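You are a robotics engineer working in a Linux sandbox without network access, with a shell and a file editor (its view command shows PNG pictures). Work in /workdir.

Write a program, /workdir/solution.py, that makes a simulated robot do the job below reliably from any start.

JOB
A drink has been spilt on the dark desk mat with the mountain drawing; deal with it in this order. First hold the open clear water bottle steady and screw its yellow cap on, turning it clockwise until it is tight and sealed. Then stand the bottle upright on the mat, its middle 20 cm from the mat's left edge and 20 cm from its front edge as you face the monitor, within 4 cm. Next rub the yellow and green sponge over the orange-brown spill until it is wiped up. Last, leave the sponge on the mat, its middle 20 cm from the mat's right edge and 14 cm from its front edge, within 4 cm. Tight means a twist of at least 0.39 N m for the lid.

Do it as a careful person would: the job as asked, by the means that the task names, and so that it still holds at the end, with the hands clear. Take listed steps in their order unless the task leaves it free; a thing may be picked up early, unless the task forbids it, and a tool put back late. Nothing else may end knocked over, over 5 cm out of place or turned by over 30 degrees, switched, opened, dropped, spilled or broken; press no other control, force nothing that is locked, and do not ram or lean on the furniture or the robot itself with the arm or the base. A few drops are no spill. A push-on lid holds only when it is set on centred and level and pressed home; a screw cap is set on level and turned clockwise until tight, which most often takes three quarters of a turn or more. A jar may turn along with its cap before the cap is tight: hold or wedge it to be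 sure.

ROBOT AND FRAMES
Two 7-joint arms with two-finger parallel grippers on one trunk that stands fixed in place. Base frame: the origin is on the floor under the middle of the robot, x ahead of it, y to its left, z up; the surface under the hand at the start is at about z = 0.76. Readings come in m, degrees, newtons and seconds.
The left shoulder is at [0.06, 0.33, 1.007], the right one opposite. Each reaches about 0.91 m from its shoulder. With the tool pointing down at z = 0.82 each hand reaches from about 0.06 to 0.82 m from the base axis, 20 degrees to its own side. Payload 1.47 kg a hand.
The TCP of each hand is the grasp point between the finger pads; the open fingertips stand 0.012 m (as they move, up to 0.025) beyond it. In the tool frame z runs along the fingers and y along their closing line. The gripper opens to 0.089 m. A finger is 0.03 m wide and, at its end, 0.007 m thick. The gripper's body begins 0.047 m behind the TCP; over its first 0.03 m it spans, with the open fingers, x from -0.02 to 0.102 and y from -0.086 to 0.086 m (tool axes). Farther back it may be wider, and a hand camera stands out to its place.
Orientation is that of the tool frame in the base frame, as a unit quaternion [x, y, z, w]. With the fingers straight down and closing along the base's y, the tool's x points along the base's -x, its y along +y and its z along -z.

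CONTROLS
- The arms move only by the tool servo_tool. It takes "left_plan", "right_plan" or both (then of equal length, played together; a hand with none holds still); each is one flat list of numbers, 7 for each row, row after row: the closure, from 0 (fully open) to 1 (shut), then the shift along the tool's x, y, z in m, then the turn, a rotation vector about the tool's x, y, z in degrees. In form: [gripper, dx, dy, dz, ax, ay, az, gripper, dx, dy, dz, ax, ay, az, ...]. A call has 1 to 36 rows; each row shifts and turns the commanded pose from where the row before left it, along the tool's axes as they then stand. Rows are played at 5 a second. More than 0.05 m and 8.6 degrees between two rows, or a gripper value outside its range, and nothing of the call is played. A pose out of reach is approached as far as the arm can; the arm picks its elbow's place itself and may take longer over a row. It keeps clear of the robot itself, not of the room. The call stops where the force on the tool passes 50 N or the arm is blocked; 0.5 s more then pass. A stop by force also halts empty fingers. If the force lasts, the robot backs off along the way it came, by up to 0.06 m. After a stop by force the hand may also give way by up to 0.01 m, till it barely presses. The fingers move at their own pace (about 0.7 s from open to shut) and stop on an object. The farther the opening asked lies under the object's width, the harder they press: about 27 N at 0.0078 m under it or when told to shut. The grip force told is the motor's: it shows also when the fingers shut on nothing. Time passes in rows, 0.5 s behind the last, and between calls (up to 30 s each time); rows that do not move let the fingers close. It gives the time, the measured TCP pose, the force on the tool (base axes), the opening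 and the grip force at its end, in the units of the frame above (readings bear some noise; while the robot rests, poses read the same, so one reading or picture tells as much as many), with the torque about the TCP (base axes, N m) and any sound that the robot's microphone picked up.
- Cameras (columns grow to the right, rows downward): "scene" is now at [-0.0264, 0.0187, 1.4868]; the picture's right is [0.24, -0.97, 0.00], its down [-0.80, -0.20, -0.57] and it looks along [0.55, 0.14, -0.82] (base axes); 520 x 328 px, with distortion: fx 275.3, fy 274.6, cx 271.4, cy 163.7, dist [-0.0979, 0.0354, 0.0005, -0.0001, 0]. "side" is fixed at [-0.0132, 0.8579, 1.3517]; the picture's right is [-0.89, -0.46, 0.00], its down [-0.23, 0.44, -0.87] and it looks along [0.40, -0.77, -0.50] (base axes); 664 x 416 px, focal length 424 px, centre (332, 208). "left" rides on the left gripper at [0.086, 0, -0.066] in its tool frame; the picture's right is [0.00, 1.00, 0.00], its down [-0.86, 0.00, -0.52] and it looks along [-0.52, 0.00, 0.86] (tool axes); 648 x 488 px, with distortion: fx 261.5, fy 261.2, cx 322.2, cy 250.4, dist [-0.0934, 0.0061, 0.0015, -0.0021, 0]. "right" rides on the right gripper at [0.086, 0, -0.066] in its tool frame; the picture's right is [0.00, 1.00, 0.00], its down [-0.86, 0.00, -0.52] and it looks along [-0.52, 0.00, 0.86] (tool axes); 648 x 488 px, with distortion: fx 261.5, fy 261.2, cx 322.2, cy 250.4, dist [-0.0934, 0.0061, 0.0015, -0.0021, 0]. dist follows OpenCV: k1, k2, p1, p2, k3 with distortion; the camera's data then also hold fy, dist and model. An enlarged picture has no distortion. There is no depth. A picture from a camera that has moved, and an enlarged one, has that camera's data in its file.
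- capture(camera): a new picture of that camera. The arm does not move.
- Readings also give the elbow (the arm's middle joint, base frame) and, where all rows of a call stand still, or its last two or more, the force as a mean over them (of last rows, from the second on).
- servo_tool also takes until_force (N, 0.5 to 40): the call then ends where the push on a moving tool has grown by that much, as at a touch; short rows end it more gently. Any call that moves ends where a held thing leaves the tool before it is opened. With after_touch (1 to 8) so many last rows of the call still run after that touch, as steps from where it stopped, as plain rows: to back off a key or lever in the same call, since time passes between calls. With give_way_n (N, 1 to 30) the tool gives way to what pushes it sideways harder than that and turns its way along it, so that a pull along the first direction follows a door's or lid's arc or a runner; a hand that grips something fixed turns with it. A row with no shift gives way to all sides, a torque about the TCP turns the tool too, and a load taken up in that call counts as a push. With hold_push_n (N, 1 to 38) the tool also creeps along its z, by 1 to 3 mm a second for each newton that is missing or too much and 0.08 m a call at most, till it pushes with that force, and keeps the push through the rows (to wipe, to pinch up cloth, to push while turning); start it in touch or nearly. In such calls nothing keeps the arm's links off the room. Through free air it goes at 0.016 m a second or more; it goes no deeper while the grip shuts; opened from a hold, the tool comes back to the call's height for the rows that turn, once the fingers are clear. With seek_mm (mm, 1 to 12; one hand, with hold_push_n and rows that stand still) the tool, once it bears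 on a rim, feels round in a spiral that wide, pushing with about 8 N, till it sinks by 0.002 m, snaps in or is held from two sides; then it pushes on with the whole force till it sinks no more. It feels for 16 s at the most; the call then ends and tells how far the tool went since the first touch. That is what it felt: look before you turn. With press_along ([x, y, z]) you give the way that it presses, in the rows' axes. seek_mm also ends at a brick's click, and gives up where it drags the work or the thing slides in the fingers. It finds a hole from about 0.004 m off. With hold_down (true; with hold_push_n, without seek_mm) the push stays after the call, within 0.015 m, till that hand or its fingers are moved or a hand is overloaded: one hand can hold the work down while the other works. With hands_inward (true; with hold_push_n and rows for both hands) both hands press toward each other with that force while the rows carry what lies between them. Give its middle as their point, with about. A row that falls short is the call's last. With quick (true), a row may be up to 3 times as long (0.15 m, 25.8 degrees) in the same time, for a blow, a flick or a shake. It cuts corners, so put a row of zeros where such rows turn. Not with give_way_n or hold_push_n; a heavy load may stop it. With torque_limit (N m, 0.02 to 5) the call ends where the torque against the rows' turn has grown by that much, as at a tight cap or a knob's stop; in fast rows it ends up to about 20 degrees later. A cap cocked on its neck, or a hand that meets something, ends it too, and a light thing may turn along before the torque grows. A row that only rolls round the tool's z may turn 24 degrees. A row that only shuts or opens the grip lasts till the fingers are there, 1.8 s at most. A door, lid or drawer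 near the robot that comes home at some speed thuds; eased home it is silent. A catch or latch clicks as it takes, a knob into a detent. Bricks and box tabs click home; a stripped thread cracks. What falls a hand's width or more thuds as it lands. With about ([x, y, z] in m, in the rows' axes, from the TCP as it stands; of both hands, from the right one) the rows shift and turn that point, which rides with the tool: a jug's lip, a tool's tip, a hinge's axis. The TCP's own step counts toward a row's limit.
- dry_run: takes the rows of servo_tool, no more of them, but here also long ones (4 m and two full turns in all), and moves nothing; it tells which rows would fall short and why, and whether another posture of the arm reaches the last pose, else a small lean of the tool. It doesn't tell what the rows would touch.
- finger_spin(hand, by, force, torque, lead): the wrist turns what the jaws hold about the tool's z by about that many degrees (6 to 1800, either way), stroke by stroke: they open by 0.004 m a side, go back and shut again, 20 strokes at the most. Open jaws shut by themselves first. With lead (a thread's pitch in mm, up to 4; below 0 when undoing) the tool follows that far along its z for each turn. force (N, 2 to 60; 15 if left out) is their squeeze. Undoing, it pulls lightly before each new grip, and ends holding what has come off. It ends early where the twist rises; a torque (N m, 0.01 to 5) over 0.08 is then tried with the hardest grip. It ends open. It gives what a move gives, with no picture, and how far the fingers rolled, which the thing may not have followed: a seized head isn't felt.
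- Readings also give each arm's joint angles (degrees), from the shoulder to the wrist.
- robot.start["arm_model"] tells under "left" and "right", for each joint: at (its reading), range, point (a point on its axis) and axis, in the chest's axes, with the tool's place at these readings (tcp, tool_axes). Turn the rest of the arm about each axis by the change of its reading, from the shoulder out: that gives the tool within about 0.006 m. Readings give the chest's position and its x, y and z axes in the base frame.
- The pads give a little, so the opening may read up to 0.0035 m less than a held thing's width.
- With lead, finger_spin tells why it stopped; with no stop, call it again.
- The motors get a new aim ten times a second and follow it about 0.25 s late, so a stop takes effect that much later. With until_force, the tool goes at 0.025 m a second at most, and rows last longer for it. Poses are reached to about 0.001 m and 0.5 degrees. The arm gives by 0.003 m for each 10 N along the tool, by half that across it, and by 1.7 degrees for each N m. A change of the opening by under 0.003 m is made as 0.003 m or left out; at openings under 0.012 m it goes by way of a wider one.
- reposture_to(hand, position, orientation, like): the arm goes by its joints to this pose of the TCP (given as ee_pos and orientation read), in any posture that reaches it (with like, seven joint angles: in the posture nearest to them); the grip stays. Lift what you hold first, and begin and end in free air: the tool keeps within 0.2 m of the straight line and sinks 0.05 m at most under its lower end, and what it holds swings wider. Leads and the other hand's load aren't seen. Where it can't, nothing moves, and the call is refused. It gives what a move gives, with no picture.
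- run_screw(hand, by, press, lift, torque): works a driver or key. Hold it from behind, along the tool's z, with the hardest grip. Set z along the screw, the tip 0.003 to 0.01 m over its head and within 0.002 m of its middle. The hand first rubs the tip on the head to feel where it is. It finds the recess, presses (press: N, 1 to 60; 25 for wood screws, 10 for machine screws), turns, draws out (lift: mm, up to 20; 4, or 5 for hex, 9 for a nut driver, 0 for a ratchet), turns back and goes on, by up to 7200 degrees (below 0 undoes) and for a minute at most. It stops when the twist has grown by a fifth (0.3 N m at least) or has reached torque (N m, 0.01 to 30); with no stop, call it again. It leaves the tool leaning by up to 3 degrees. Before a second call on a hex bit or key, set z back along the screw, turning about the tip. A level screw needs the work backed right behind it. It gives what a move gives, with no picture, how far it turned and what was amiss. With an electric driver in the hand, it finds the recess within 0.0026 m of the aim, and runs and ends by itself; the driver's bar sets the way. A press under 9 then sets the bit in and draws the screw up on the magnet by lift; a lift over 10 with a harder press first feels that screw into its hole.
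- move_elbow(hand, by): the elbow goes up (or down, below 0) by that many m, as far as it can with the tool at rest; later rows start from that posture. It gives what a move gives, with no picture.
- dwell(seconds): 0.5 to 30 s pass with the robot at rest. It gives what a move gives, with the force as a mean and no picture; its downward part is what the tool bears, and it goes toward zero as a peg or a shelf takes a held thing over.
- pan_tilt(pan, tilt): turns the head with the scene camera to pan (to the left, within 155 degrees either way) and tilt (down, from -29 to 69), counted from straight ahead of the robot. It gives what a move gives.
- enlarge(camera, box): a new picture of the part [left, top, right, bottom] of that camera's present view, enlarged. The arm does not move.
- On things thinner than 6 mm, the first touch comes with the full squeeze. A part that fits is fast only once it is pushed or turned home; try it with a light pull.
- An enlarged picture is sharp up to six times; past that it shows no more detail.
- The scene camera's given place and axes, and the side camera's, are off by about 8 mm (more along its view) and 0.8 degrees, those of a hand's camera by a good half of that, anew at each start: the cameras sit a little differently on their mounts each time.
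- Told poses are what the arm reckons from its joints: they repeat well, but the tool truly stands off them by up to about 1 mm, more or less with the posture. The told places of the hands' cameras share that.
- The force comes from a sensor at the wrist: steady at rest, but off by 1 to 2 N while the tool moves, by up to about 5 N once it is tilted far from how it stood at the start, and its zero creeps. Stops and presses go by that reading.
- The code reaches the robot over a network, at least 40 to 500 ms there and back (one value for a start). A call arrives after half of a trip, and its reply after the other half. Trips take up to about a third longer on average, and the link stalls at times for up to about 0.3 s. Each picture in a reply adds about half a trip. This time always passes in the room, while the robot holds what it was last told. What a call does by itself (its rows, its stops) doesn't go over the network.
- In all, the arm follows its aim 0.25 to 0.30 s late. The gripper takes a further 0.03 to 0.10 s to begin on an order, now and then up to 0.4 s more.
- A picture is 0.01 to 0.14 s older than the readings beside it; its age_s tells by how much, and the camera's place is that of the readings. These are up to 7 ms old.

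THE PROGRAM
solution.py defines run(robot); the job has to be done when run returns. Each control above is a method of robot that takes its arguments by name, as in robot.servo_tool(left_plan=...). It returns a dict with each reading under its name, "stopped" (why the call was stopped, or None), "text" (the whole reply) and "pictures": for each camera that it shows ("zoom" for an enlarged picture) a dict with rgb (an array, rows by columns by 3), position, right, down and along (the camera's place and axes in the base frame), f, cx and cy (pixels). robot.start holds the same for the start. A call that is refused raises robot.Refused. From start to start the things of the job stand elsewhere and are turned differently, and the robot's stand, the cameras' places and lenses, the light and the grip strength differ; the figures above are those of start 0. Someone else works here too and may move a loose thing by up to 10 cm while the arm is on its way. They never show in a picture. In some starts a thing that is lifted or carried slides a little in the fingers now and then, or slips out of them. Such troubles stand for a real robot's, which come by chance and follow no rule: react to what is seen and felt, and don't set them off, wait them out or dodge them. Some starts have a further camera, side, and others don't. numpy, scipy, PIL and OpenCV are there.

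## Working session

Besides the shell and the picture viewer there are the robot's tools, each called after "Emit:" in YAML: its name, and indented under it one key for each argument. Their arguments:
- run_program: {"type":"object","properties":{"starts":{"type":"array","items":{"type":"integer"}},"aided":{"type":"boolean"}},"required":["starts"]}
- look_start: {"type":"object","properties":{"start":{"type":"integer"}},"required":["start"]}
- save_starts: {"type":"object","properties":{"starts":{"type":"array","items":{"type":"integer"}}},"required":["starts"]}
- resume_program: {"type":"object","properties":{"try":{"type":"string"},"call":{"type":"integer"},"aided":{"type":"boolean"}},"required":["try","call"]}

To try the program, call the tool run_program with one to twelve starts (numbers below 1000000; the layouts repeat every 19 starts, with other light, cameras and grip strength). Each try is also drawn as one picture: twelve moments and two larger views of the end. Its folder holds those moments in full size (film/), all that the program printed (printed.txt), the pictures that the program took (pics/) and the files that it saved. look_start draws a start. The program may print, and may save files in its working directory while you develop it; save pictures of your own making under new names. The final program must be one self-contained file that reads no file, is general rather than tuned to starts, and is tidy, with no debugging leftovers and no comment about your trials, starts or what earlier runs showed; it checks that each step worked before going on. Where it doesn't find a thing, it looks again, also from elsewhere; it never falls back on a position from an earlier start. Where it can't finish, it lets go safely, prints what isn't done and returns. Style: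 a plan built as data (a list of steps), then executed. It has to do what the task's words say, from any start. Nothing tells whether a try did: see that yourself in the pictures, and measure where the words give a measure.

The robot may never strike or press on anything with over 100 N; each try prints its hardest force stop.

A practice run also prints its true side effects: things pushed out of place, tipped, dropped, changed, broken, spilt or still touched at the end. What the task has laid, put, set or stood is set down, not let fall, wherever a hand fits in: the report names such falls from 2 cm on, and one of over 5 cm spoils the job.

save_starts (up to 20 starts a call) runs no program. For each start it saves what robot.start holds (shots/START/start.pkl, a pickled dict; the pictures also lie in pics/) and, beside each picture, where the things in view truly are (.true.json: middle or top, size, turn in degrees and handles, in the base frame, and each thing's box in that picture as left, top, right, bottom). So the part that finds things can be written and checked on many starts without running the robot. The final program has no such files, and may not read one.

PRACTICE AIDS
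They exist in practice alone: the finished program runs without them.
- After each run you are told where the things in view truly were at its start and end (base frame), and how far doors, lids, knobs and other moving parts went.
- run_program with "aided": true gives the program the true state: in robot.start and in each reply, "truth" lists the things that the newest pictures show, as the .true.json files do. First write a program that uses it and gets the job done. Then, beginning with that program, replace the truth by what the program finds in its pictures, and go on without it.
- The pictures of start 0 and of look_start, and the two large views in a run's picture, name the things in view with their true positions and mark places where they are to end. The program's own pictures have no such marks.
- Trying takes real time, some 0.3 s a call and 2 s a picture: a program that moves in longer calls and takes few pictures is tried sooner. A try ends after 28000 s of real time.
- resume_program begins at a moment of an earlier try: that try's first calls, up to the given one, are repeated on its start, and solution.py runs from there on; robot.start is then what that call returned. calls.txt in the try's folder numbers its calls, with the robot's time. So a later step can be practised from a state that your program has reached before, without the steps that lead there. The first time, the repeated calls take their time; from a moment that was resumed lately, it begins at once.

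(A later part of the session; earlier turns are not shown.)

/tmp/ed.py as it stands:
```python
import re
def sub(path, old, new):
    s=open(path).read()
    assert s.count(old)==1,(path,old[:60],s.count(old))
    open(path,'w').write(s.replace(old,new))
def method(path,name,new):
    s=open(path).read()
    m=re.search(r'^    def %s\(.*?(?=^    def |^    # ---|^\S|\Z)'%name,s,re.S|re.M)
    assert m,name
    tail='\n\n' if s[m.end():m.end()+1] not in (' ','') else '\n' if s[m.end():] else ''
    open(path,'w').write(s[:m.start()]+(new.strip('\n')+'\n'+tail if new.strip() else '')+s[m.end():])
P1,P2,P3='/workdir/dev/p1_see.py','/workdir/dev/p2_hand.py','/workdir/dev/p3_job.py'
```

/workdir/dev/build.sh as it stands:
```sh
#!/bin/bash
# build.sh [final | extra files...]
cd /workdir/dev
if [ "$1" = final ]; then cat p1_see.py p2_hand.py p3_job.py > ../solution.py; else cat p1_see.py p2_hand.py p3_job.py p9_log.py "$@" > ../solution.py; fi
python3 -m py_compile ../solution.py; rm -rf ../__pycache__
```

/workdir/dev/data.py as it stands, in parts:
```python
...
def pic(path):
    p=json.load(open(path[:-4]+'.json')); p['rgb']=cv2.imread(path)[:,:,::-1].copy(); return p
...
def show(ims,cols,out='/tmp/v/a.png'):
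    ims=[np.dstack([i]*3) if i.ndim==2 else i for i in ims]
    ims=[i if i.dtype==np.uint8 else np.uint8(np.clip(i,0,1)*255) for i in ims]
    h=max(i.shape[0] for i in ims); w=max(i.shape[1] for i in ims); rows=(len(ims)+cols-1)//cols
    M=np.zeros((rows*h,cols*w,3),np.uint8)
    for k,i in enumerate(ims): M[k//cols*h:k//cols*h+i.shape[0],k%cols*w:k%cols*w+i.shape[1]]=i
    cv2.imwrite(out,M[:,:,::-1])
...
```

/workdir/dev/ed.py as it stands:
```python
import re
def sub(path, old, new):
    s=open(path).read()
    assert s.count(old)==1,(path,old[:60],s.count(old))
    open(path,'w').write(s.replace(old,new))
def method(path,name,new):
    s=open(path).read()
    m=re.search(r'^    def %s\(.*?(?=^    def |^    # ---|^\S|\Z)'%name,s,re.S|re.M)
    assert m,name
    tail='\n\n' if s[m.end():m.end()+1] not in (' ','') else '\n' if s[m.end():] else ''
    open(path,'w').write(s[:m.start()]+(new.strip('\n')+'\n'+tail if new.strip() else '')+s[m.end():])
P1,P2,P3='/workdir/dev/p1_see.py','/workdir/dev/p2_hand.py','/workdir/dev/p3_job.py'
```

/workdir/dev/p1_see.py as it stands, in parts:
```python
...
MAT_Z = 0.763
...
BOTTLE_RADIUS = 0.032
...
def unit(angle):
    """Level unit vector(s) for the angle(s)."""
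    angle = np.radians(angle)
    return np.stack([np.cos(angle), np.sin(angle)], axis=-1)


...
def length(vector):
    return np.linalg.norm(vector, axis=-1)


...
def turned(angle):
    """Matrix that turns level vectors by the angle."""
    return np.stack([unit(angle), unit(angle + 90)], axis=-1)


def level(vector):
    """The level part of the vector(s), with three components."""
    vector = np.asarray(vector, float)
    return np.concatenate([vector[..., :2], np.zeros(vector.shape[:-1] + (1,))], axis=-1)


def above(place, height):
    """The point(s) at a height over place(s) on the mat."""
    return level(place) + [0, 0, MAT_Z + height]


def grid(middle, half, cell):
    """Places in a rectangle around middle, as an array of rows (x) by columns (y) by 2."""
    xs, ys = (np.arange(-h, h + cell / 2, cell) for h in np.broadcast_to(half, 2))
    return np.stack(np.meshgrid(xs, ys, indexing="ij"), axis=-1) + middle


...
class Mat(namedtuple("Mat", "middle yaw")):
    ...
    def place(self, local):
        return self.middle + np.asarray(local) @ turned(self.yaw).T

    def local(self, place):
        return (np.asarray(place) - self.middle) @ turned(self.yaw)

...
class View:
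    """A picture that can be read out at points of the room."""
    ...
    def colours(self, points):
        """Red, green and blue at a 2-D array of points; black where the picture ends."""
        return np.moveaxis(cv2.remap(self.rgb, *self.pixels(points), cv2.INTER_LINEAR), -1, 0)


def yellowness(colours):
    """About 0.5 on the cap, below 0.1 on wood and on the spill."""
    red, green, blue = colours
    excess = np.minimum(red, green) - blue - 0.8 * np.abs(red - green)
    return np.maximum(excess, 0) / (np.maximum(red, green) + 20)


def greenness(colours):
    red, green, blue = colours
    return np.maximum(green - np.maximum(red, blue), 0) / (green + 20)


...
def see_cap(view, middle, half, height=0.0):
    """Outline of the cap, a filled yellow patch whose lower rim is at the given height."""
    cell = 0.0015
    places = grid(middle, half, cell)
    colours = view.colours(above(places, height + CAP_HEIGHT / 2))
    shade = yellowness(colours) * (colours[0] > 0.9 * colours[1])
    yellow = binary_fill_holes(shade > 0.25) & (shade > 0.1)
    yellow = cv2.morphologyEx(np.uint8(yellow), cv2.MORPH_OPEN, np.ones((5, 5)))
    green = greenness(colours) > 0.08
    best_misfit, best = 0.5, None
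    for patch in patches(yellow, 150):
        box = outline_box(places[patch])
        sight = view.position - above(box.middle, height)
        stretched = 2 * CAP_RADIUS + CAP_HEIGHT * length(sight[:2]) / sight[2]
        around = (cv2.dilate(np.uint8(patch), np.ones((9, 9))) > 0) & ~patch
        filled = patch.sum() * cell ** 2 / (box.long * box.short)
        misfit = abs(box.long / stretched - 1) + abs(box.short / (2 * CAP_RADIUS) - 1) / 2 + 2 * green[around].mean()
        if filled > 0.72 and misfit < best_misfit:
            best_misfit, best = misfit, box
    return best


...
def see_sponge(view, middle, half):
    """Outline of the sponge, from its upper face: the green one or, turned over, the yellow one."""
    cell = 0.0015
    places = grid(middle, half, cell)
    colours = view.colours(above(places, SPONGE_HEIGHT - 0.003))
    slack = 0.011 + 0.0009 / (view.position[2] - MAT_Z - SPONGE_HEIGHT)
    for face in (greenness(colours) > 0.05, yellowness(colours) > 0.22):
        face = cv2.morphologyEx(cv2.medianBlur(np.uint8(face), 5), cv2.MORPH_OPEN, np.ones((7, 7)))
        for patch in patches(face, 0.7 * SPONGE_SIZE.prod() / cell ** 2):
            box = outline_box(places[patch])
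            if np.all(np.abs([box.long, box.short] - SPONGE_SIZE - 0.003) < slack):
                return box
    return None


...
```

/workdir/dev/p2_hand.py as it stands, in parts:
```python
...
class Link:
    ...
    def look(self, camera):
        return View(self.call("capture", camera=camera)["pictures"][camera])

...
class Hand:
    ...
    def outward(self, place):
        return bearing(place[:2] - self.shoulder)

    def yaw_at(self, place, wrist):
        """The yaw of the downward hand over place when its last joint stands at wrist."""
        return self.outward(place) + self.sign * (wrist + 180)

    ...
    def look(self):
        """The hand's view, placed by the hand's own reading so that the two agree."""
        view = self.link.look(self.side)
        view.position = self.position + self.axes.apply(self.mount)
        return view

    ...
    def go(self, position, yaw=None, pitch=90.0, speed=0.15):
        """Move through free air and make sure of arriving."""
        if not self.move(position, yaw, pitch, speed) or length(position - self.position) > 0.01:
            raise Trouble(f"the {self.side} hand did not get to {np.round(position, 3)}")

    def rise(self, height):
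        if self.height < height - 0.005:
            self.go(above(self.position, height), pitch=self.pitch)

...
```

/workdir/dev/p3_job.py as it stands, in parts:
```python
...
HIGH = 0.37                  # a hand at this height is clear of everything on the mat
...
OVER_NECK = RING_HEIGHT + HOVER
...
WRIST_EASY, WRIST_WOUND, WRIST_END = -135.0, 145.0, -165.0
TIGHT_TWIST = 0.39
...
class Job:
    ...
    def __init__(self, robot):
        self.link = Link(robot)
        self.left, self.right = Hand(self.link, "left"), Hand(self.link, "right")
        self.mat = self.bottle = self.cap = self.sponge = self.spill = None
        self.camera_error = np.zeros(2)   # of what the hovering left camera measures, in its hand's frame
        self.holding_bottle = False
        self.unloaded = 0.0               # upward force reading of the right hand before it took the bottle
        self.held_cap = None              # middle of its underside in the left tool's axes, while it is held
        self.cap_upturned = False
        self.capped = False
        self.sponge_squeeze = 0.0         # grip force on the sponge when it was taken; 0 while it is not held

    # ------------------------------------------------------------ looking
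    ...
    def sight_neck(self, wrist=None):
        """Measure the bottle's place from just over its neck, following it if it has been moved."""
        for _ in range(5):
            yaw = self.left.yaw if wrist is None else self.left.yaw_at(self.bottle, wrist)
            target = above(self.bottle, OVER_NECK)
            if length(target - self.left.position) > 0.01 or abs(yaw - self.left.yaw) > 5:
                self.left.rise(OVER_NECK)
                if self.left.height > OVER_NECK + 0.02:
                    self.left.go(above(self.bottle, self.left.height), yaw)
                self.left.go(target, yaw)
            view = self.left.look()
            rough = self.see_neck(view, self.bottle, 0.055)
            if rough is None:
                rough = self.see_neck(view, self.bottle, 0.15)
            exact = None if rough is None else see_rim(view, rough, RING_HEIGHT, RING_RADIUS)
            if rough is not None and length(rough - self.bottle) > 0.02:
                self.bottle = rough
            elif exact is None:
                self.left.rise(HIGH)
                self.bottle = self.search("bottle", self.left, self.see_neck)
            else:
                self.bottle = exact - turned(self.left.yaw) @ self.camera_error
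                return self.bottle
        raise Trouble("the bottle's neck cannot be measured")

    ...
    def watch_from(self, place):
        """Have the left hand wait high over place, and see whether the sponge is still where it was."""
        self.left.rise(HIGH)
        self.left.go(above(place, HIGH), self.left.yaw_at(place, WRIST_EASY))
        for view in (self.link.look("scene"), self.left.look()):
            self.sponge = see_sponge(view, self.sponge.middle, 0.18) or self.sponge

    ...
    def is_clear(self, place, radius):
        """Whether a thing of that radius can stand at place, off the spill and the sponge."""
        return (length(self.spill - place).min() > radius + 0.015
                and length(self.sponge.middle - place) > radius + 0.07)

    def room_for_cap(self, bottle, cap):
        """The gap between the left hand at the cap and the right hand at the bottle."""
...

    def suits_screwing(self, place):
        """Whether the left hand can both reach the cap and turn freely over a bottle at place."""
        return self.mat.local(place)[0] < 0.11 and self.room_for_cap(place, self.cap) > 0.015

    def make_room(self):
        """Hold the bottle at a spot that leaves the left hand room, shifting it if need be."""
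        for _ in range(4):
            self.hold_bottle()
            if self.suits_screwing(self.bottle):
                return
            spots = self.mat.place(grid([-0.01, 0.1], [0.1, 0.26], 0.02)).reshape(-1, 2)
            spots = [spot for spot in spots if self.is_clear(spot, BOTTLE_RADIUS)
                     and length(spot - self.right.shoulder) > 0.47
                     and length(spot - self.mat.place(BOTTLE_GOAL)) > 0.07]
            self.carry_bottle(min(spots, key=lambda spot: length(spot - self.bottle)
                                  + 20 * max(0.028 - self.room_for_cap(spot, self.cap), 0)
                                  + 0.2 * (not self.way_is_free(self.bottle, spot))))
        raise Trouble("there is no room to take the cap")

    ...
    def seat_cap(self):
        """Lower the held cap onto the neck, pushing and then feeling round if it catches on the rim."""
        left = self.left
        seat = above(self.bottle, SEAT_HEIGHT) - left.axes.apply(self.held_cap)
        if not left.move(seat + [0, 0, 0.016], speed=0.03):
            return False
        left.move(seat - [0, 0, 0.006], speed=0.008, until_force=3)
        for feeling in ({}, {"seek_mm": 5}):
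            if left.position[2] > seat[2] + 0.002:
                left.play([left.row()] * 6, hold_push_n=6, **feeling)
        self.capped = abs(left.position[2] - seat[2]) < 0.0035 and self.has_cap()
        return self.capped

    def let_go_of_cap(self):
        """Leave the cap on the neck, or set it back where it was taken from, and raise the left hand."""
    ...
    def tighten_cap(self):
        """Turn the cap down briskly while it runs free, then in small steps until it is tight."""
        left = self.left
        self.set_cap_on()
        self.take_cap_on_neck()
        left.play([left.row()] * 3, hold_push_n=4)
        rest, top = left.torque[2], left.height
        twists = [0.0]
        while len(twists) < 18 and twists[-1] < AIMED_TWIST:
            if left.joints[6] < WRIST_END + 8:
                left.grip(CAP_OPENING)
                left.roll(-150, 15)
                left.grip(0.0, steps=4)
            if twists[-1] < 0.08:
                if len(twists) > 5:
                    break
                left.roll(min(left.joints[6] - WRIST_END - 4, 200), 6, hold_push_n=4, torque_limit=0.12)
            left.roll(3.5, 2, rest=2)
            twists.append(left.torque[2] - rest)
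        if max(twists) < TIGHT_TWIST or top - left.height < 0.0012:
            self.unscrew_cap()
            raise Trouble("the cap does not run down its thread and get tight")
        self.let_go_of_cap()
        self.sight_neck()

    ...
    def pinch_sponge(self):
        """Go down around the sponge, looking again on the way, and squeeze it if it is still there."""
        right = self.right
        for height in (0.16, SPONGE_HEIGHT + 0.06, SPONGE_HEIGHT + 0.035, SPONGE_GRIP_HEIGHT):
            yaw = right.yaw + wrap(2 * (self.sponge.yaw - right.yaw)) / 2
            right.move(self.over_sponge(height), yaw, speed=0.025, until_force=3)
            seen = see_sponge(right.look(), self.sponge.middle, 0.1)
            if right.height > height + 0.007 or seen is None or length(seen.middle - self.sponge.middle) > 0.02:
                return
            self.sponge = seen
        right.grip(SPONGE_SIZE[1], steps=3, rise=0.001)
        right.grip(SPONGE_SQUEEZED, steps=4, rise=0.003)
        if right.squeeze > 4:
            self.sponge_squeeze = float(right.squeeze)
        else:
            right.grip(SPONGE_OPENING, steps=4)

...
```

```bash
cd /workdir/dev && cat > t7.py <<'E'
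from data import *
exec(open('p1_see.py').read())
ims=[];ms=[];gs=[]
F=sorted(glob.glob('/workdir/runs/015_start16/pics/*_right.png'))
sel=[f for f in F if pic(f)['position'][2]<1.0]
for f in sel[3:8]+sel[-4:]:
    p=pic(f); v=View(p); c=v.position[:2]+0.086*np.array(p['along'][:2])/length(np.array(p['along'][:2]))
    col=v.colours(above(grid(c,0.08,0.001),0.029)); ims.append(np.uint8(np.moveaxis(col,0,-1))); ms.append(np.dstack([yellowness(col)>0.22,greenness(col)>0.05,greenness(col)>0.0])*1.0)
    r,g,b=col; gs.append(0.5+2*(g-b)/(g+20))
    print(f[-13:],p['position'][2],col[:,70:90,70:90].mean((1,2)),col[:,5:15,75:85].mean((1,2)))
show(ims+ms+gs,len(ims))
E
python3 t7.py
```

```text
145_right.png 0.9898 [39.2922 75.1709 52.5162] [42.3578 56.1264 66.5403]
147_right.png 0.9206 [44.0307 80.4541 58.4964] [48.1324 62.4858 72.8025]
149_right.png 0.8958 [42.8406 75.9367 56.8561] [48.1843 62.3312 71.9049]
151_right.png 0.8587 [36.3716 57.867  47.1569] [41.3183 53.8992 61.8574]
238_right.png 0.9896 [39.9536 59.0312 51.0556] [46.7396 62.1908 74.9062]
495_right.png 0.9895 [41.6223 61.0879 53.1559] [48.9577 64.9821 78.3495]
497_right.png 0.9215 [37.002  53.7817 47.4304] [46.4095 60.9131 73.3515]
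499_right.png 0.8955 [34.7777 49.1878 44.0305] [64.7398 79.4451 90.911 ]
501_right.png 0.8582 [37.2457 49.2862 46.5542] [137.261  151.9829 161.3953]
```

View /tmp/v/a.png

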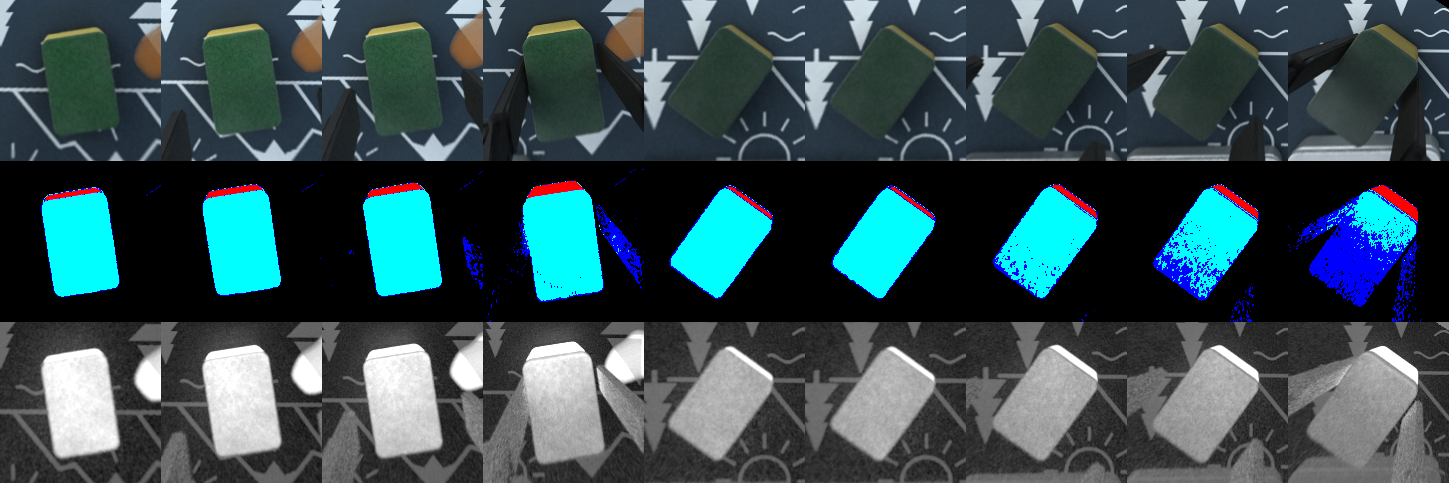

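```bash
cd /workdir/dev && cat > t8.py <<'E'
from data import *
import re
exec(open('p1_see.py').read())
def g2(c):
    r,g,b=c; return (g-np.maximum(r,(r+b)/2))/(g+20)
rows=[]
for d in sorted(glob.glob('/workdir/runs/014_*')+glob.glob('/workdir/runs/010_*')+glob.glob('/workdir/runs/009_*')+['/workdir/runs/015_start16']):
    o=[]
    for f in sorted(glob.glob(d+'/pics/*_right.png'))[1:]+sorted(glob.glob(d+'/pics/*_scene.png'))[1:2]:
        v=View(pic(f))
        c=v.position[:2] if 'right' in f else np.array([0.45,-0.15])
        b=see_sponge(v,c,0.26)
        if b is None: continue
        loc=grid([0,0],[0.07,0.055],0.0015); G=cv2.blur(g2(v.colours(above(b.middle+loc@turned(b.yaw).T,0.029))),(3,3))
        ins=np.all(np.abs(loc)<[0.036,0.022],-1); out=np.any(np.abs(loc)>[0.055,0.04],-1)
        o.append((np.percentile(G[ins],3),np.median(G[out]),np.percentile(G[out],99)))
    o=np.array(o); print(d[-8:],len(o),'in %.3f out med %.3f p99 %.3f'%(o[:,0].min(),o[:,1].max(),o[:,2].max()),end=' | ')
E
python3 t8.py
```

```text
_start11 11 in 0.152 out med 0.016 p99 0.082 | _start12 12 in 0.144 out med 0.026 p99 0.097 | _start13 12 in 0.150 out med 0.021 p99 0.064 | _start14 12 in 0.154 out med 0.024 p99 0.112 | _start16 12 in 0.144 out med 0.018 p99 0.071 | 9_start2 6 in 0.163 out med 0.040 p99 0.067 | _start29 13 in 0.159 out med 0.036 p99 0.219 | _start34 13 in 0.157 out med 0.030 p99 0.080 | 9_start5 12 in 0.144 out med 0.015 p99 0.084 | 9_start6 9 in 0.146 out med 0.020 p99 0.079 | 9_start8 11 in 0.149 out med 0.016 p99 0.044 | 9_start9 12 in 0.139 out med 0.030 p99 0.053 | _start29 18 in 0.162 out med 0.035 p99 0.237 | _start55 12 in 0.146 out med 0.018 p99 0.076 | _start56 11 in 0.143 out med 0.010 p99 0.038 | _start57 14 in 0.154 out med 0.025 p99 0.089 | _start58 12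 in 0.148 out med 0.015 p99 0.077 | _start59 6 in 0.143 out med 0.017 p99 0.077 | _start60 12 in 0.143 out med 0.020 p99 0.080 | _start61 12 in 0.150 out med 0.024 p99 0.090 | _start64 12 in 0.153 out med 0.021 p99 0.082 | _start66 12 in 0.155 out med 0.024 p99 0.058 | _start67 14 in 0.140 out med 0.031 p99 0.088 | _start72 12 in 0.140 out med 0.016 p99 0.077 | start100 12 in 0.147 out med 0.021 p99 0.087 | start101 10 in 0.155 out med 0.025 p99 0.085 | start102 12 in 0.146 out med 0.025 p99 0.088 | start103 11 in 0.153 out med 0.026 p99 0.048 | start104 12 in 0.150 out med 0.016 p99 0.082 | start105 15 in 0.038 out med 0.027 p99 0.271 | start112 12 in 0.142 out med 0.008 p99 0.066 | start113 12 in 0.139 out med 0.022 p99 0.118 | start114 12 in 0.147 out med 0.022 p99 0.089 | start115 12 in 0.141 out med 0.010 p99 0.072 | start116 6 in 0.147 out med 0.020 p99 0.083 | start117 12 in 0.151 out med 0.024 p99 0.078 | _start16 102 in 0.108 out med 0.018 p99 0.091 | 
```

```bash
cd /workdir/dev && python3 - <<'E'
exec(open('ed.py').read())
sub(P1,'''    red, green, blue = colours
    return np.maximum(green - np.maximum(red, blue), 0) / (green + 20)
''','''    """About 0.3 on the dry sponge, 0.15 on the wet one and 0.02 on the mat."""
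    red, green, blue = colours
    return (green - np.maximum(red, (red + blue) / 2)) / (green + 20)
''')
sub(P1,"greenness(colours) > 0.08","greenness(colours) > 0.12")
sub(P1,"greenness(colours) > 0.05","greenness(colours) > 0.08")
# reach
sub(P2,'''    def yaw_at(self''','''    def within_reach(self, point):
        """The point, drawn toward the shoulder as far as the downward hand needs."""
        reach = np.interp(point[2] - MAT_Z, (0.16, 0.26, 0.4), (0.69, 0.65, 0.565))
        excess = max(length(point[:2] - self.shoulder) - reach, 0)
        return point - level(excess * unit(self.outward(point)))

    def yaw_at(self''')
sub(P2,"self.go(above(self.position, height), pitch=self.pitch)","self.go(self.within_reach(above(self.position, height)), pitch=self.pitch)")
sub(P3,"target = above(self.bottle, OVER_NECK)\n","target = self.left.within_reach(above(self.bottle, OVER_NECK))\n")
sub(P3,"self.left.go(above(self.bottle, self.left.height), yaw)","self.left.go(self.left.within_reach(above(self.bottle, self.left.height)), yaw)")
sub(P3,"self.left.go(above(place, HIGH), self.left.yaw_at(place, WRIST_EASY))","self.left.go(self.left.within_reach(above(place, HIGH)), self.left.yaw_at(place, WRIST_EASY))")
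method(P3,'suits_screwing','''
    def suits_screwing(self, place, margin=0.0):
        """Whether the left hand can turn freely over a bottle at place."""
        return self.mat.local(place)[0] < 0.115 - margin and length(place - self.left.shoulder) < 0.625 - margin
''')
sub(P3,"            if self.suits_screwing(self.bottle):\n","            if self.suits_screwing(self.bottle) and self.room_for_cap(self.bottle, self.cap) > 0.015:\n")
sub(P3,"if self.is_clear(spot, BOTTLE_RADIUS)\n","if self.is_clear(spot, BOTTLE_RADIUS) and self.suits_screwing(spot, 0.02)\n")
# re-tightening
sub(P3,'''        self.capped = False
        self.sponge_sq''','''        self.capped = False
        self.cap_sunk = 0.0               # how far the cap has run down the thread since it was set on
        self.sponge_sq''')
sub(P3,'''        return self.capped

''','''        self.cap_sunk = 0.0
        return self.capped

''')
sub(P3,"        if max(twists) < TIGHT_TWIST or top - left.height < 0.0012:\n","        self.cap_sunk += top - left.height\n        if max(twists) < TIGHT_TWIST or self.cap_sunk < 0.0012:\n")
# sponge
sub(P3,'''            seen = see_sponge(right.look(), self.sponge.middle, 0.1)
            if right.height > height + 0.007 or seen is None or length''','''            seen = see_sponge(right.look(), self.sponge.middle, 0.17) or self.sponge
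            if right.height > height + 0.007 or length''')
E
cat t1.py; ./build.sh
```

```text
from data import *
from p1_see import *
import time
f=lambda v,t:'   None    ' if v is None else '%5.0f %5.0f'%tuple((np.array(v)[:2]-np.array(t)[:2])*1000)
for s in STARTS:
    d,T=start(s); V={c:View(p) for c,p in d['pictures'].items()}
    t0=time.time(); m=see_mat([V['left'],V['right'],V['scene']]); t1=time.time()
    o=f'{s:2d} mat {f(m and m.middle,T["mat"])} {m and m.yaw:4}'
    cams=('left','right','scene')
    o+=' ring '+'|'.join(f(see_ring(V[c],m.middle,MAT_HALF+0.03),T['water bottle']['centre']) for c in cams)
    o+=' cap '+'|'.join(f(see_cap(V[c],m.middle,MAT_HALF+0.03),T['lid']['centre']) for c in cams)
    cs=np.array(T['sponge']['corners'])[:,:2]; e=max((cs[1]-cs[0],cs[2]-cs[1]),key=length)
    sp=[see_sponge(V[c],m.middle,MAT_HALF+0.03) for c in cams]
    o+=' sp '+'|'.join(f(x and x.middle,T['sponge']['centre']) for x in sp)+' %.0f'%(wrap(2*(sp[1].yaw-bearing(e)))/2 if sp[1] else 99)
    x=see_spill(V['right'],m)
    o+=' spill '+(f(x.mean(0),T['mat'])+f(np.ptp(x,axis=0),[0,0]) if x is not None else 'None')
    print(' '.join(o.split()))
print(t1-t0,time.time()-t1)
```

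```bash
cd /workdir/dev; ls; cat build.sh; wc -l p*.py
```

```text
build.sh
caplog.py
data.py
ed.py
head.py
kin.py
lg.sh
m.py
moved.py
p1_see.py
p1_v10.bak
p2_hand.py
p3_job.py
p3_v10.bak
p9_log.py
post.py
sum.py
t1.py
t2.py
t3.py
t4.py
t5.py
t6.py
t7.py
t8.py
x1.py
x2.py
x3.py
x_base.py
#!/bin/bash
# build.sh [final | extra files...]
cd /workdir/dev
if [ "$1" = final ]; then cat p1_see.py p2_hand.py p3_job.py > ../solution.py; else cat p1_see.py p2_hand.py p3_job.py p9_log.py "$@" > ../solution.py; fi
python3 -m py_compile ../solution.py; rm -rf ../__pycache__
  307 p1_see.py
  167 p2_hand.py
  719 p3_job.py
   48 p9_log.py
   21 post.py
 1262 total
```

```bash
cd /workdir/dev; cat p1_see.py
```

```text
"""Cap the water bottle, stand it aside, wipe up the spill and put the sponge away.

The right hand holds and carries the bottle from the side and later works the sponge.
The left hand watches from above, fetches the cap and screws it on.
Lengths are in m, angles in degrees, places in the base frame.
"""
from collections import namedtuple

import cv2
import numpy as np
from scipy.ndimage import binary_fill_holes, gaussian_filter1d
from scipy.spatial.transform import Rotation

# Sizes of the things; heights count from the top of the mat.
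MAT_Z = 0.763
MAT_HALF = np.array([0.199, 0.449])
SHELF_FRONT = 0.175          # the shelf and its knobs begin this far behind the mat's middle
BOTTLE_RADIUS = 0.032
BOTTLE_WEIGHT = 4.2
RING_HEIGHT = 0.199          # lower rim of the yellow ring under the thread
RING_RADIUS = 0.0163
CAP_RADIUS = 0.016
CAP_HEIGHT = 0.013
SEAT_HEIGHT = 0.2065         # lower rim of the cap when it rests on the thread
SPONGE_SIZE = np.array([0.09, 0.06])
SPONGE_HEIGHT = 0.032


class Trouble(Exception):
    """A step did not work out."""


# ---------------------------------------------------------------- geometry

def unit(angle):
    """Level unit vector(s) for the angle(s)."""
    angle = np.radians(angle)
    return np.stack([np.cos(angle), np.sin(angle)], axis=-1)


def bearing(vector):
    return np.degrees(np.arctan2(vector[1], vector[0]))


def length(vector):
    return np.linalg.norm(vector, axis=-1)


def wrap(angle):
    return (angle + 180) % 360 - 180


def turned(angle):
    """Matrix that turns level vectors by the angle."""
    return np.stack([unit(angle), unit(angle + 90)], axis=-1)


def level(vector):
    """The level part of the vector(s), with three components."""
    vector = np.asarray(vector, float)
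    return np.concatenate([vector[..., :2], np.zeros(vector.shape[:-1] + (1,))], axis=-1)


def above(place, height):
    """The point(s) at a height over place(s) on the mat."""
    return level(place) + [0, 0, MAT_Z + height]


def grid(middle, half, cell):
    """Places in a rectangle around middle, as an array of rows (x) by columns (y) by 2."""
    xs, ys = (np.arange(-h, h + cell / 2, cell) for h in np.broadcast_to(half, 2))
    return np.stack(np.meshgrid(xs, ys, indexing="ij"), axis=-1) + middle


def distance_to_path(place, start, end):
    way = end - start
    share = np.clip((place - start) @ way / max(way @ way, 1e-9), 0, 1)
    return length(place - start - share * way)


class Mat(namedtuple("Mat", "middle yaw")):
    """The mat's frame: from its middle, x toward the monitor and y to the left."""

    def place(self, local):
        return self.middle + np.asarray(local) @ turned(self.yaw).T

    def local(self, place):
        return (np.asarray(place) - self.middle) @ turned(self.yaw)

    def holds(self, place, margin=0.0):
        return np.all(np.abs(self.local(place)) < MAT_HALF - margin, axis=-1)


# An outline seen from above; yaw is the bearing of its long side.
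Box = namedtuple("Box", "middle yaw long short")


# ---------------------------------------------------------------- seeing

class View:
    """A picture that can be read out at points of the room."""

    def __init__(self, picture):
        self.camera = picture
        self.position = np.asarray(picture["position"], float)
        self.axes = np.array([picture["right"], picture["down"], picture["along"]], float)
        self.rgb = cv2.GaussianBlur(np.float32(picture["rgb"]), (0, 0), 0.6)

    def pixels(self, points):
        """Column and row of each point; far outside the picture for points out of sight."""
        x, y, depth = np.moveaxis((points - self.position) @ self.axes.T, -1, 0)
        ahead = depth > 0.38 * np.hypot(x, y)
        x, y = (np.where(ahead, v / np.maximum(depth, 1e-6), 0) for v in (x, y))
        k1, k2, p1, p2, k3 = self.camera.get("dist", np.zeros(5))
        r2 = x * x + y * y
        gain = 1 + r2 * (k1 + r2 * (k2 + r2 * k3))
        column = self.camera["f"] * (x * gain + 2 * p1 * x * y + p2 * (r2 + 2 * x * x))
        row = self.camera.get("fy", self.camera["f"]) * (y * gain + p1 * (r2 + 2 * y * y) + 2 * p2 * x * y)
        return (np.float32(np.where(ahead, column + self.camera["cx"], -1e3)),
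                np.float32(np.where(ahead, row + self.camera["cy"], -1e3)))

    def colours(self, points):
        """Red, green and blue at a 2-D array of points; black where the picture ends."""
        return np.moveaxis(cv2.remap(self.rgb, *self.pixels(points), cv2.INTER_LINEAR), -1, 0)


def yellowness(colours):
    """About 0.5 on the cap, below 0.1 on wood and on the spill."""
    red, green, blue = colours
    excess = np.minimum(red, green) - blue - 0.8 * np.abs(red - green)
    return np.maximum(excess, 0) / (np.maximum(red, green) + 20)


def greenness(colours):
    """About 0.3 on the dry sponge, 0.15 on the wet one and 0.02 on the mat."""
    red, green, blue = colours
    return (green - np.maximum(red, (red + blue) / 2)) / (green + 20)


def patches(mask, least):
    """Masks of the connected parts of mask with at least so many cells, largest first."""
    _, labels, stats, _ = cv2.connectedComponentsWithStats(np.uint8(mask))
    sizes = stats[1:, cv2.CC_STAT_AREA]
    return [labels == index + 1 for index in np.argsort(-sizes) if sizes[index] >= least]


def outline_box(places):
    """The smallest box around the places."""
    middle, (first, second), angle = cv2.minAreaRect(np.float32(places * 1000))
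    if first < second:
        first, second, angle = second, first, angle + 90
    return Box(np.array(middle) / 1000, angle, first / 1000, second / 1000)


def shifted(image, offset):
    """At each cell, the value that image has offset cells farther on."""
    return np.roll(image, tuple(-np.round(offset).astype(int)), axis=(0, 1))


def see_mat(views):
    """Fit the mat's outline to where blue-grey cloth meets warm wood."""
    cell = 0.004
    places = grid([0.5, 0.0], [0.5, 0.8], cell)
    blueness = []
    for view in views:
        red, _, blue = view.colours(above(places, 0))
        blueness.append((blue - red) / (blue + red + 30))
    best_score, best = 0.3, None
    for yaw in np.arange(-25, 25.1, 0.5):
        score, count = 0, 0
        for side in range(4):
            outward, along = unit(yaw + 90 * side), unit(yaw + 90 * side + 90)
            edge = np.mean([np.clip((shifted(b, -2 * outward) - shifted(b, 2 * outward)) / 0.3, 0, 1)
                            for b in blueness], axis=0)
            for step in np.arange(0.02 - MAT_HALF[1 - side % 2], MAT_HALF[1 - side % 2], 0.04):
                score = score + shifted(edge, (MAT_HALF[side % 2] * outward + step * along) / cell)
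                count += 1
        score = cv2.GaussianBlur(score / count, (0, 0), 0.8)
        if score.max() > best_score:
            best_score, best = score.max(), Mat(places.reshape(-1, 2)[score.argmax()], yaw)
    return best


def see_ring(view, middle, half):
    """Place of the open bottle, from the yellow ring under its thread."""
    cell = 0.0012
    places = grid(middle, half, cell)
    yellow = yellowness(view.colours(above(places, RING_HEIGHT + 0.002)))
    band = cv2.dilate(yellow, np.ones((3, 3)))
    inside = cv2.blur(yellow, (5, 5))
    scores = []
    for radius in (0.77 * RING_RADIUS, 0.92 * RING_RADIUS):
        ridges = [shifted(band, ray) - np.maximum(shifted(yellow, 1.8 * ray), inside)
                  for ray in unit(np.arange(0, 360, 22.5)) * radius / cell]
        scores.append(cv2.GaussianBlur(np.clip(ridges, -0.2, 0.2).mean(axis=0), (0, 0), 1))
    score = np.max(scores, axis=0)
    return places.reshape(-1, 2)[score.argmax()] if score.max() > 0.095 else None


def see_cap(view, middle, half, height=0.0):
    """Outline of the cap, a filled yellow patch whose lower rim is at the given height."""
    cell = 0.0015
    places = grid(middle, half, cell)
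    colours = view.colours(above(places, height + CAP_HEIGHT / 2))
    shade = yellowness(colours) * (colours[0] > 0.9 * colours[1])
    yellow = binary_fill_holes(shade > 0.25) & (shade > 0.1)
    yellow = cv2.morphologyEx(np.uint8(yellow), cv2.MORPH_OPEN, np.ones((5, 5)))
    green = greenness(colours) > 0.12
    best_misfit, best = 0.5, None
    for patch in patches(yellow, 150):
        box = outline_box(places[patch])
        sight = view.position - above(box.middle, height)
        stretched = 2 * CAP_RADIUS + CAP_HEIGHT * length(sight[:2]) / sight[2]
        around = (cv2.dilate(np.uint8(patch), np.ones((9, 9))) > 0) & ~patch
        filled = patch.sum() * cell ** 2 / (box.long * box.short)
        misfit = abs(box.long / stretched - 1) + abs(box.short / (2 * CAP_RADIUS) - 1) / 2 + 2 * green[around].mean()
        if filled > 0.72 and misfit < best_misfit:
            best_misfit, best = misfit, box
    return best


def see_hollow(view, place):
    """Whether the cap at place lies open side up: its inside is then much darker than its rim."""
    radii = np.arange(0.001, CAP_RADIUS, 0.0005)
    red, _, _ = view.colours(above(place + radii[:, None, None] * unit(np.arange(0, 360, 10)), CAP_HEIGHT))
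    inside = radii < 0.8 * CAP_RADIUS
    return np.percentile(red[inside], 15) < 0.7 * np.median(red[~inside].max(axis=0))


def rim_errors(view, points, rays, span):
    """How far beyond each point, along its level ray, the yellow ends."""
    excess = np.arange(-span, span, 0.0001)
    red, green, blue = view.colours(points[:, None] + level(rays)[:, None] * excess[:, None])
    fall = -gaussian_filter1d(np.minimum(red, green) - blue, 4, axis=1, order=1, mode="nearest")
    return excess[fall.argmax(axis=1)]


def robust_fit(effects, errors):
    """The shift that explains most of the errors, and whether enough of them agree with it."""
    shift = np.zeros(effects.shape[1])
    for scale in (0.01, 0.002, 0.001, 0.0005, 0.0003, 0.0003):
        weights = 1 / np.hypot(1, (errors - effects @ shift) / scale)
        shift = np.linalg.lstsq(effects * weights[:, None], errors * weights, rcond=None)[0]
    return shift, np.mean(np.abs(errors - effects @ shift) < 0.0008) > 0.55


def see_rim(view, guess, height, radius):
    """Exact place of a round yellow thing, from the half of its lower rim that faces the camera."""
    middle = np.array(guess, float)
    for span in (0.006, 0.003, 0.002):
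        rays = unit(bearing(view.position[:2] - middle) + np.linspace(-75, 75, 41))
        shift, sure = robust_fit(rays, rim_errors(view, above(middle + radius * rays, height), rays, span))
        middle += shift
    return middle if sure else None


def see_held_cap(view, guess, doubt):
    """Middle of the cap's underside at an unknown height, from its near lower and its far upper rim."""
    middle = np.array(guess, float)
    for span in (doubt, doubt / 2, 0.003, 0.002, 0.002):
        near = unit(bearing(view.position - middle) + np.linspace(-55, 55, 31))
        rays = np.vstack([near, -near])
        points = middle + np.column_stack([CAP_RADIUS * rays, np.repeat([0, CAP_HEIGHT], len(near))])
        sights = view.position - points
        parallax = -np.sum(rays * sights[:, :2], axis=1) / sights[:, 2]
        shift, sure = robust_fit(np.column_stack([rays, parallax]), rim_errors(view, points, rays, span))
        middle += shift
    return middle if sure and length(middle - guess) < 2.5 * doubt else None


def see_sponge(view, middle, half):
    """Outline of the sponge, from its upper face: the green one or, turned over, the yellow one."""
    cell = 0.0015
    places = grid(middle, half, cell)
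    colours = view.colours(above(places, SPONGE_HEIGHT - 0.003))
    slack = 0.011 + 0.0009 / (view.position[2] - MAT_Z - SPONGE_HEIGHT)
    for face in (greenness(colours) > 0.08, yellowness(colours) > 0.22):
        face = cv2.morphologyEx(cv2.medianBlur(np.uint8(face), 5), cv2.MORPH_OPEN, np.ones((7, 7)))
        for patch in patches(face, 0.7 * SPONGE_SIZE.prod() / cell ** 2):
            box = outline_box(places[patch])
            if np.all(np.abs([box.long, box.short] - SPONGE_SIZE - 0.003) < slack):
                return box
    return None


def see_spill(view, mat):
    """The places on the mat that the orange-brown spill covers."""
    cell = 0.002
    places = mat.place(grid([0, 0], MAT_HALF - 0.03, cell))
    red, green, blue = view.colours(above(places, 0))
    brown = (red - green > 0.1 * red + 4) & (green > blue) & (red - green > 0.5 * (green - blue))
    brown = cv2.morphologyEx(cv2.medianBlur(np.uint8(brown), 5), cv2.MORPH_CLOSE, np.ones((5, 5)))
    found = patches(brown, 0.0008 / cell ** 2)
    return places[found[0]] if found else None


def see_film(view, places):
    """Area of the cloth at the places (a 1 mm grid) that is redder than the clean cloth around it."""
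    red, green, blue = (cv2.GaussianBlur(colour, (0, 0), 1.5) for colour in view.colours(above(places, 0)))
    cloth = (blue > green) & (green > 20)
    if cloth.mean() < 0.5:
        return np.inf
    clean = cloth
    for _ in range(4):
        tint = red - green - np.polyval(np.polyfit(green[clean], (red - green)[clean], 1), green)
        clean = cloth & (tint < np.percentile(tint[cloth], 70))
    return np.sum(tint > 3.5) * 1e-6
```

```bash
cd /workdir/dev; cat p2_hand.py
```

```text
# ---------------------------------------------------------------- moving

ROW_TIME = 0.2
ROWS_PER_CALL = 36
ROW_TURN = 7.5
FULL_OPENING = 0.089


def tool_axes(yaw, pitch, lean=0.0):
    """At pitch 90 the fingers point down and the camera looks toward yaw.

    At a smaller pitch the fingers point toward yaw, with the camera under them.
    Lean tips the whole hand back toward the robot.
    """
    return Rotation.from_euler("YZY", [-lean, yaw, pitch + 90], degrees=True)


class Link:
    """The robot with its newest readings."""

    def __init__(self, robot):
        self.robot = robot
        self.readings = dict(robot.start)

    def call(self, control, **arguments):
        try:
            reply = getattr(self.robot, control)(**arguments)
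        except self.robot.Refused as refusal:
            raise Trouble(f"{control} was refused: {refusal}") from refusal
        self.readings.update(reply)
        return reply

    def look(self, camera):
        return View(self.call("capture", camera=camera)["pictures"][camera])

    def look_closely(self, camera, points):
        """An enlarged view of the points."""
        view = self.look(camera)
        corners = np.stack(view.pixels(points), axis=-1).reshape(-1, 2)
        box = np.clip([corners.min(axis=0) - 6, corners.max(axis=0) + 6], 0, view.rgb.shape[1::-1])
        return View(self.call("enlarge", camera=camera, box=[int(v) for v in box.ravel()])["pictures"]["zoom"])


def reading(name):
    return property(lambda hand: np.array(hand.link.readings[f"{hand.side}_{name}"]))


class Hand:
    """One arm with its gripper. Its yaw counts on past a full turn, as the wrist does."""

    position = reading("ee_pos")
    orientation = reading("orientation")
    force = reading("ft_force")
    torque = reading("torque")
    width = reading("grip_width")
    squeeze = reading("gripper_force")
    joints = reading("joint angles")

    def __init__(self, link, side):
        self.link, self.side = link, side
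        self.sign = 1 if side == "left" else -1
        self.shoulder = np.array([0.06, 0.33 * self.sign])
        self.opening = float(self.width)
        self.lean = 0.0
        self.note_axes(self.yaw_at(self.position, self.joints[6]))
        camera = link.robot.start["pictures"][side]["position"]
        self.mount = self.axes.inv().apply(camera - self.position)

    @property
    def axes(self):
        return Rotation.from_quat(self.orientation)

    @property
    def height(self):
        return self.position[2] - MAT_Z

    def outward(self, place):
        return bearing(place[:2] - self.shoulder)

    def within_reach(self, point):
        """The point, drawn toward the shoulder as far as the downward hand needs."""
        reach = np.interp(point[2] - MAT_Z, (0.16, 0.26, 0.4), (0.69, 0.65, 0.565))
        excess = max(length(point[:2] - self.shoulder) - reach, 0)
        return point - level(excess * unit(self.outward(point)))

    def yaw_at(self, place, wrist):
        """The yaw of the downward hand over place when its last joint stands at wrist."""
        return self.outward(place) + self.sign * (wrist + 180)

    def wrist_at(self, place, yaw):
        return wrap(self.sign * (yaw - self.outward(place)) - 180)

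    def note_axes(self, rough_yaw):
        upright = Rotation.from_euler("Y", self.lean, degrees=True) * self.axes
        _, y, z = upright.as_matrix().T
        self.yaw = rough_yaw + wrap(bearing(y) - 90 - rough_yaw)
        self.pitch = bearing([z[:2] @ unit(self.yaw), -z[2]])

    def look(self):
        """The hand's view, placed by the hand's own reading so that the two agree."""
        view = self.link.look(self.side)
        view.position = self.position + self.axes.apply(self.mount)
        return view

    def row(self, shift=(0, 0, 0), turn=(0, 0, 0)):
        return [np.clip(1 - self.opening / FULL_OPENING, 0, 1), *shift, *turn]

    def play(self, rows, **options):
        """Play the rows; False if something stopped them."""
        for first in range(0, len(rows), ROWS_PER_CALL):
            wrist = self.joints[6]
            plan = np.ravel(rows[first:first + ROWS_PER_CALL]).tolist()
            reply = self.link.call("servo_tool", **{f"{self.side}_plan": plan}, **options)
            self.note_axes(self.yaw + self.sign * (self.joints[6] - wrist))
            if reply["stopped"]:
                return False
        return True

    def move(self, position, yaw=None, pitch=90.0, speed=0.15, **options):
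        """Go straight to the pose; False if something stopped the hand."""
        yaw = self.yaw if yaw is None else yaw
        way = position - self.position
        turn = max(np.hypot(yaw - self.yaw, pitch - self.pitch),
                   np.degrees((self.axes.inv() * tool_axes(yaw, pitch, self.lean)).magnitude()))
        count = int(max(length(way) / (speed * ROW_TIME), turn / ROW_TURN)) + 1
        axes, rows = self.axes, []
        for angles in np.linspace([self.yaw, self.pitch], [yaw, pitch], count + 1)[1:]:
            step = (axes.inv() * tool_axes(*angles, self.lean)).as_rotvec(degrees=True)
            step /= max(1, length(step) / (ROW_TURN + 1))
            rows.append(self.row(axes.inv().apply(way / count), step))
            axes = axes * Rotation.from_rotvec(step, degrees=True)
        return self.play(rows + [self.row()], **options)

    def go(self, position, yaw=None, pitch=90.0, speed=0.15):
        """Move through free air and make sure of arriving."""
        if not self.move(position, yaw, pitch, speed) or length(position - self.position) > 0.01:
            raise Trouble(f"the {self.side} hand did not get to {np.round(position, 3)}")

    def rise(self, height):
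        if self.height < height - 0.005:
            self.go(self.within_reach(above(self.position, height)), pitch=self.pitch)

    def grip(self, opening, steps=1, rise=0.0):
        """Set the opening in so many steps, drawing the hand back by rise meanwhile."""
        rows = []
        for self.opening in np.linspace(self.width, opening, steps + 1)[1:]:
            rows.append(self.row((0, 0, -rise / steps)))
        self.play(rows + [self.row()] * 2)

    def roll(self, angle, per_row, rest=0, **options):
        """Turn clockwise about the fingers' axis, then rest for some rows."""
        count = int(abs(angle) / per_row) + 1
        return self.play([self.row(turn=(0, 0, angle / count))] * count + [self.row()] * rest, **options)

    def reposture(self, position, yaw, pitch, like):
        self.link.call("reposture_to", hand=self.side, position=position.tolist(),
                       orientation=tool_axes(yaw, pitch).as_quat().tolist(), like=[float(a) for a in like])
        self.note_axes(yaw)
        if length(position - self.position) > 0.01:
            raise Trouble(f"the {self.side} arm did not change its posture")

    def point_down(self, position, yaw):
        """Go to the downward pose in the posture with the elbow up."""
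        outward = self.outward(position)
        self.reposture(position, yaw, 90.0, (-self.sign * outward, -15, 0, 115, 0, 85, self.sign * (yaw - outward) - 180))
```

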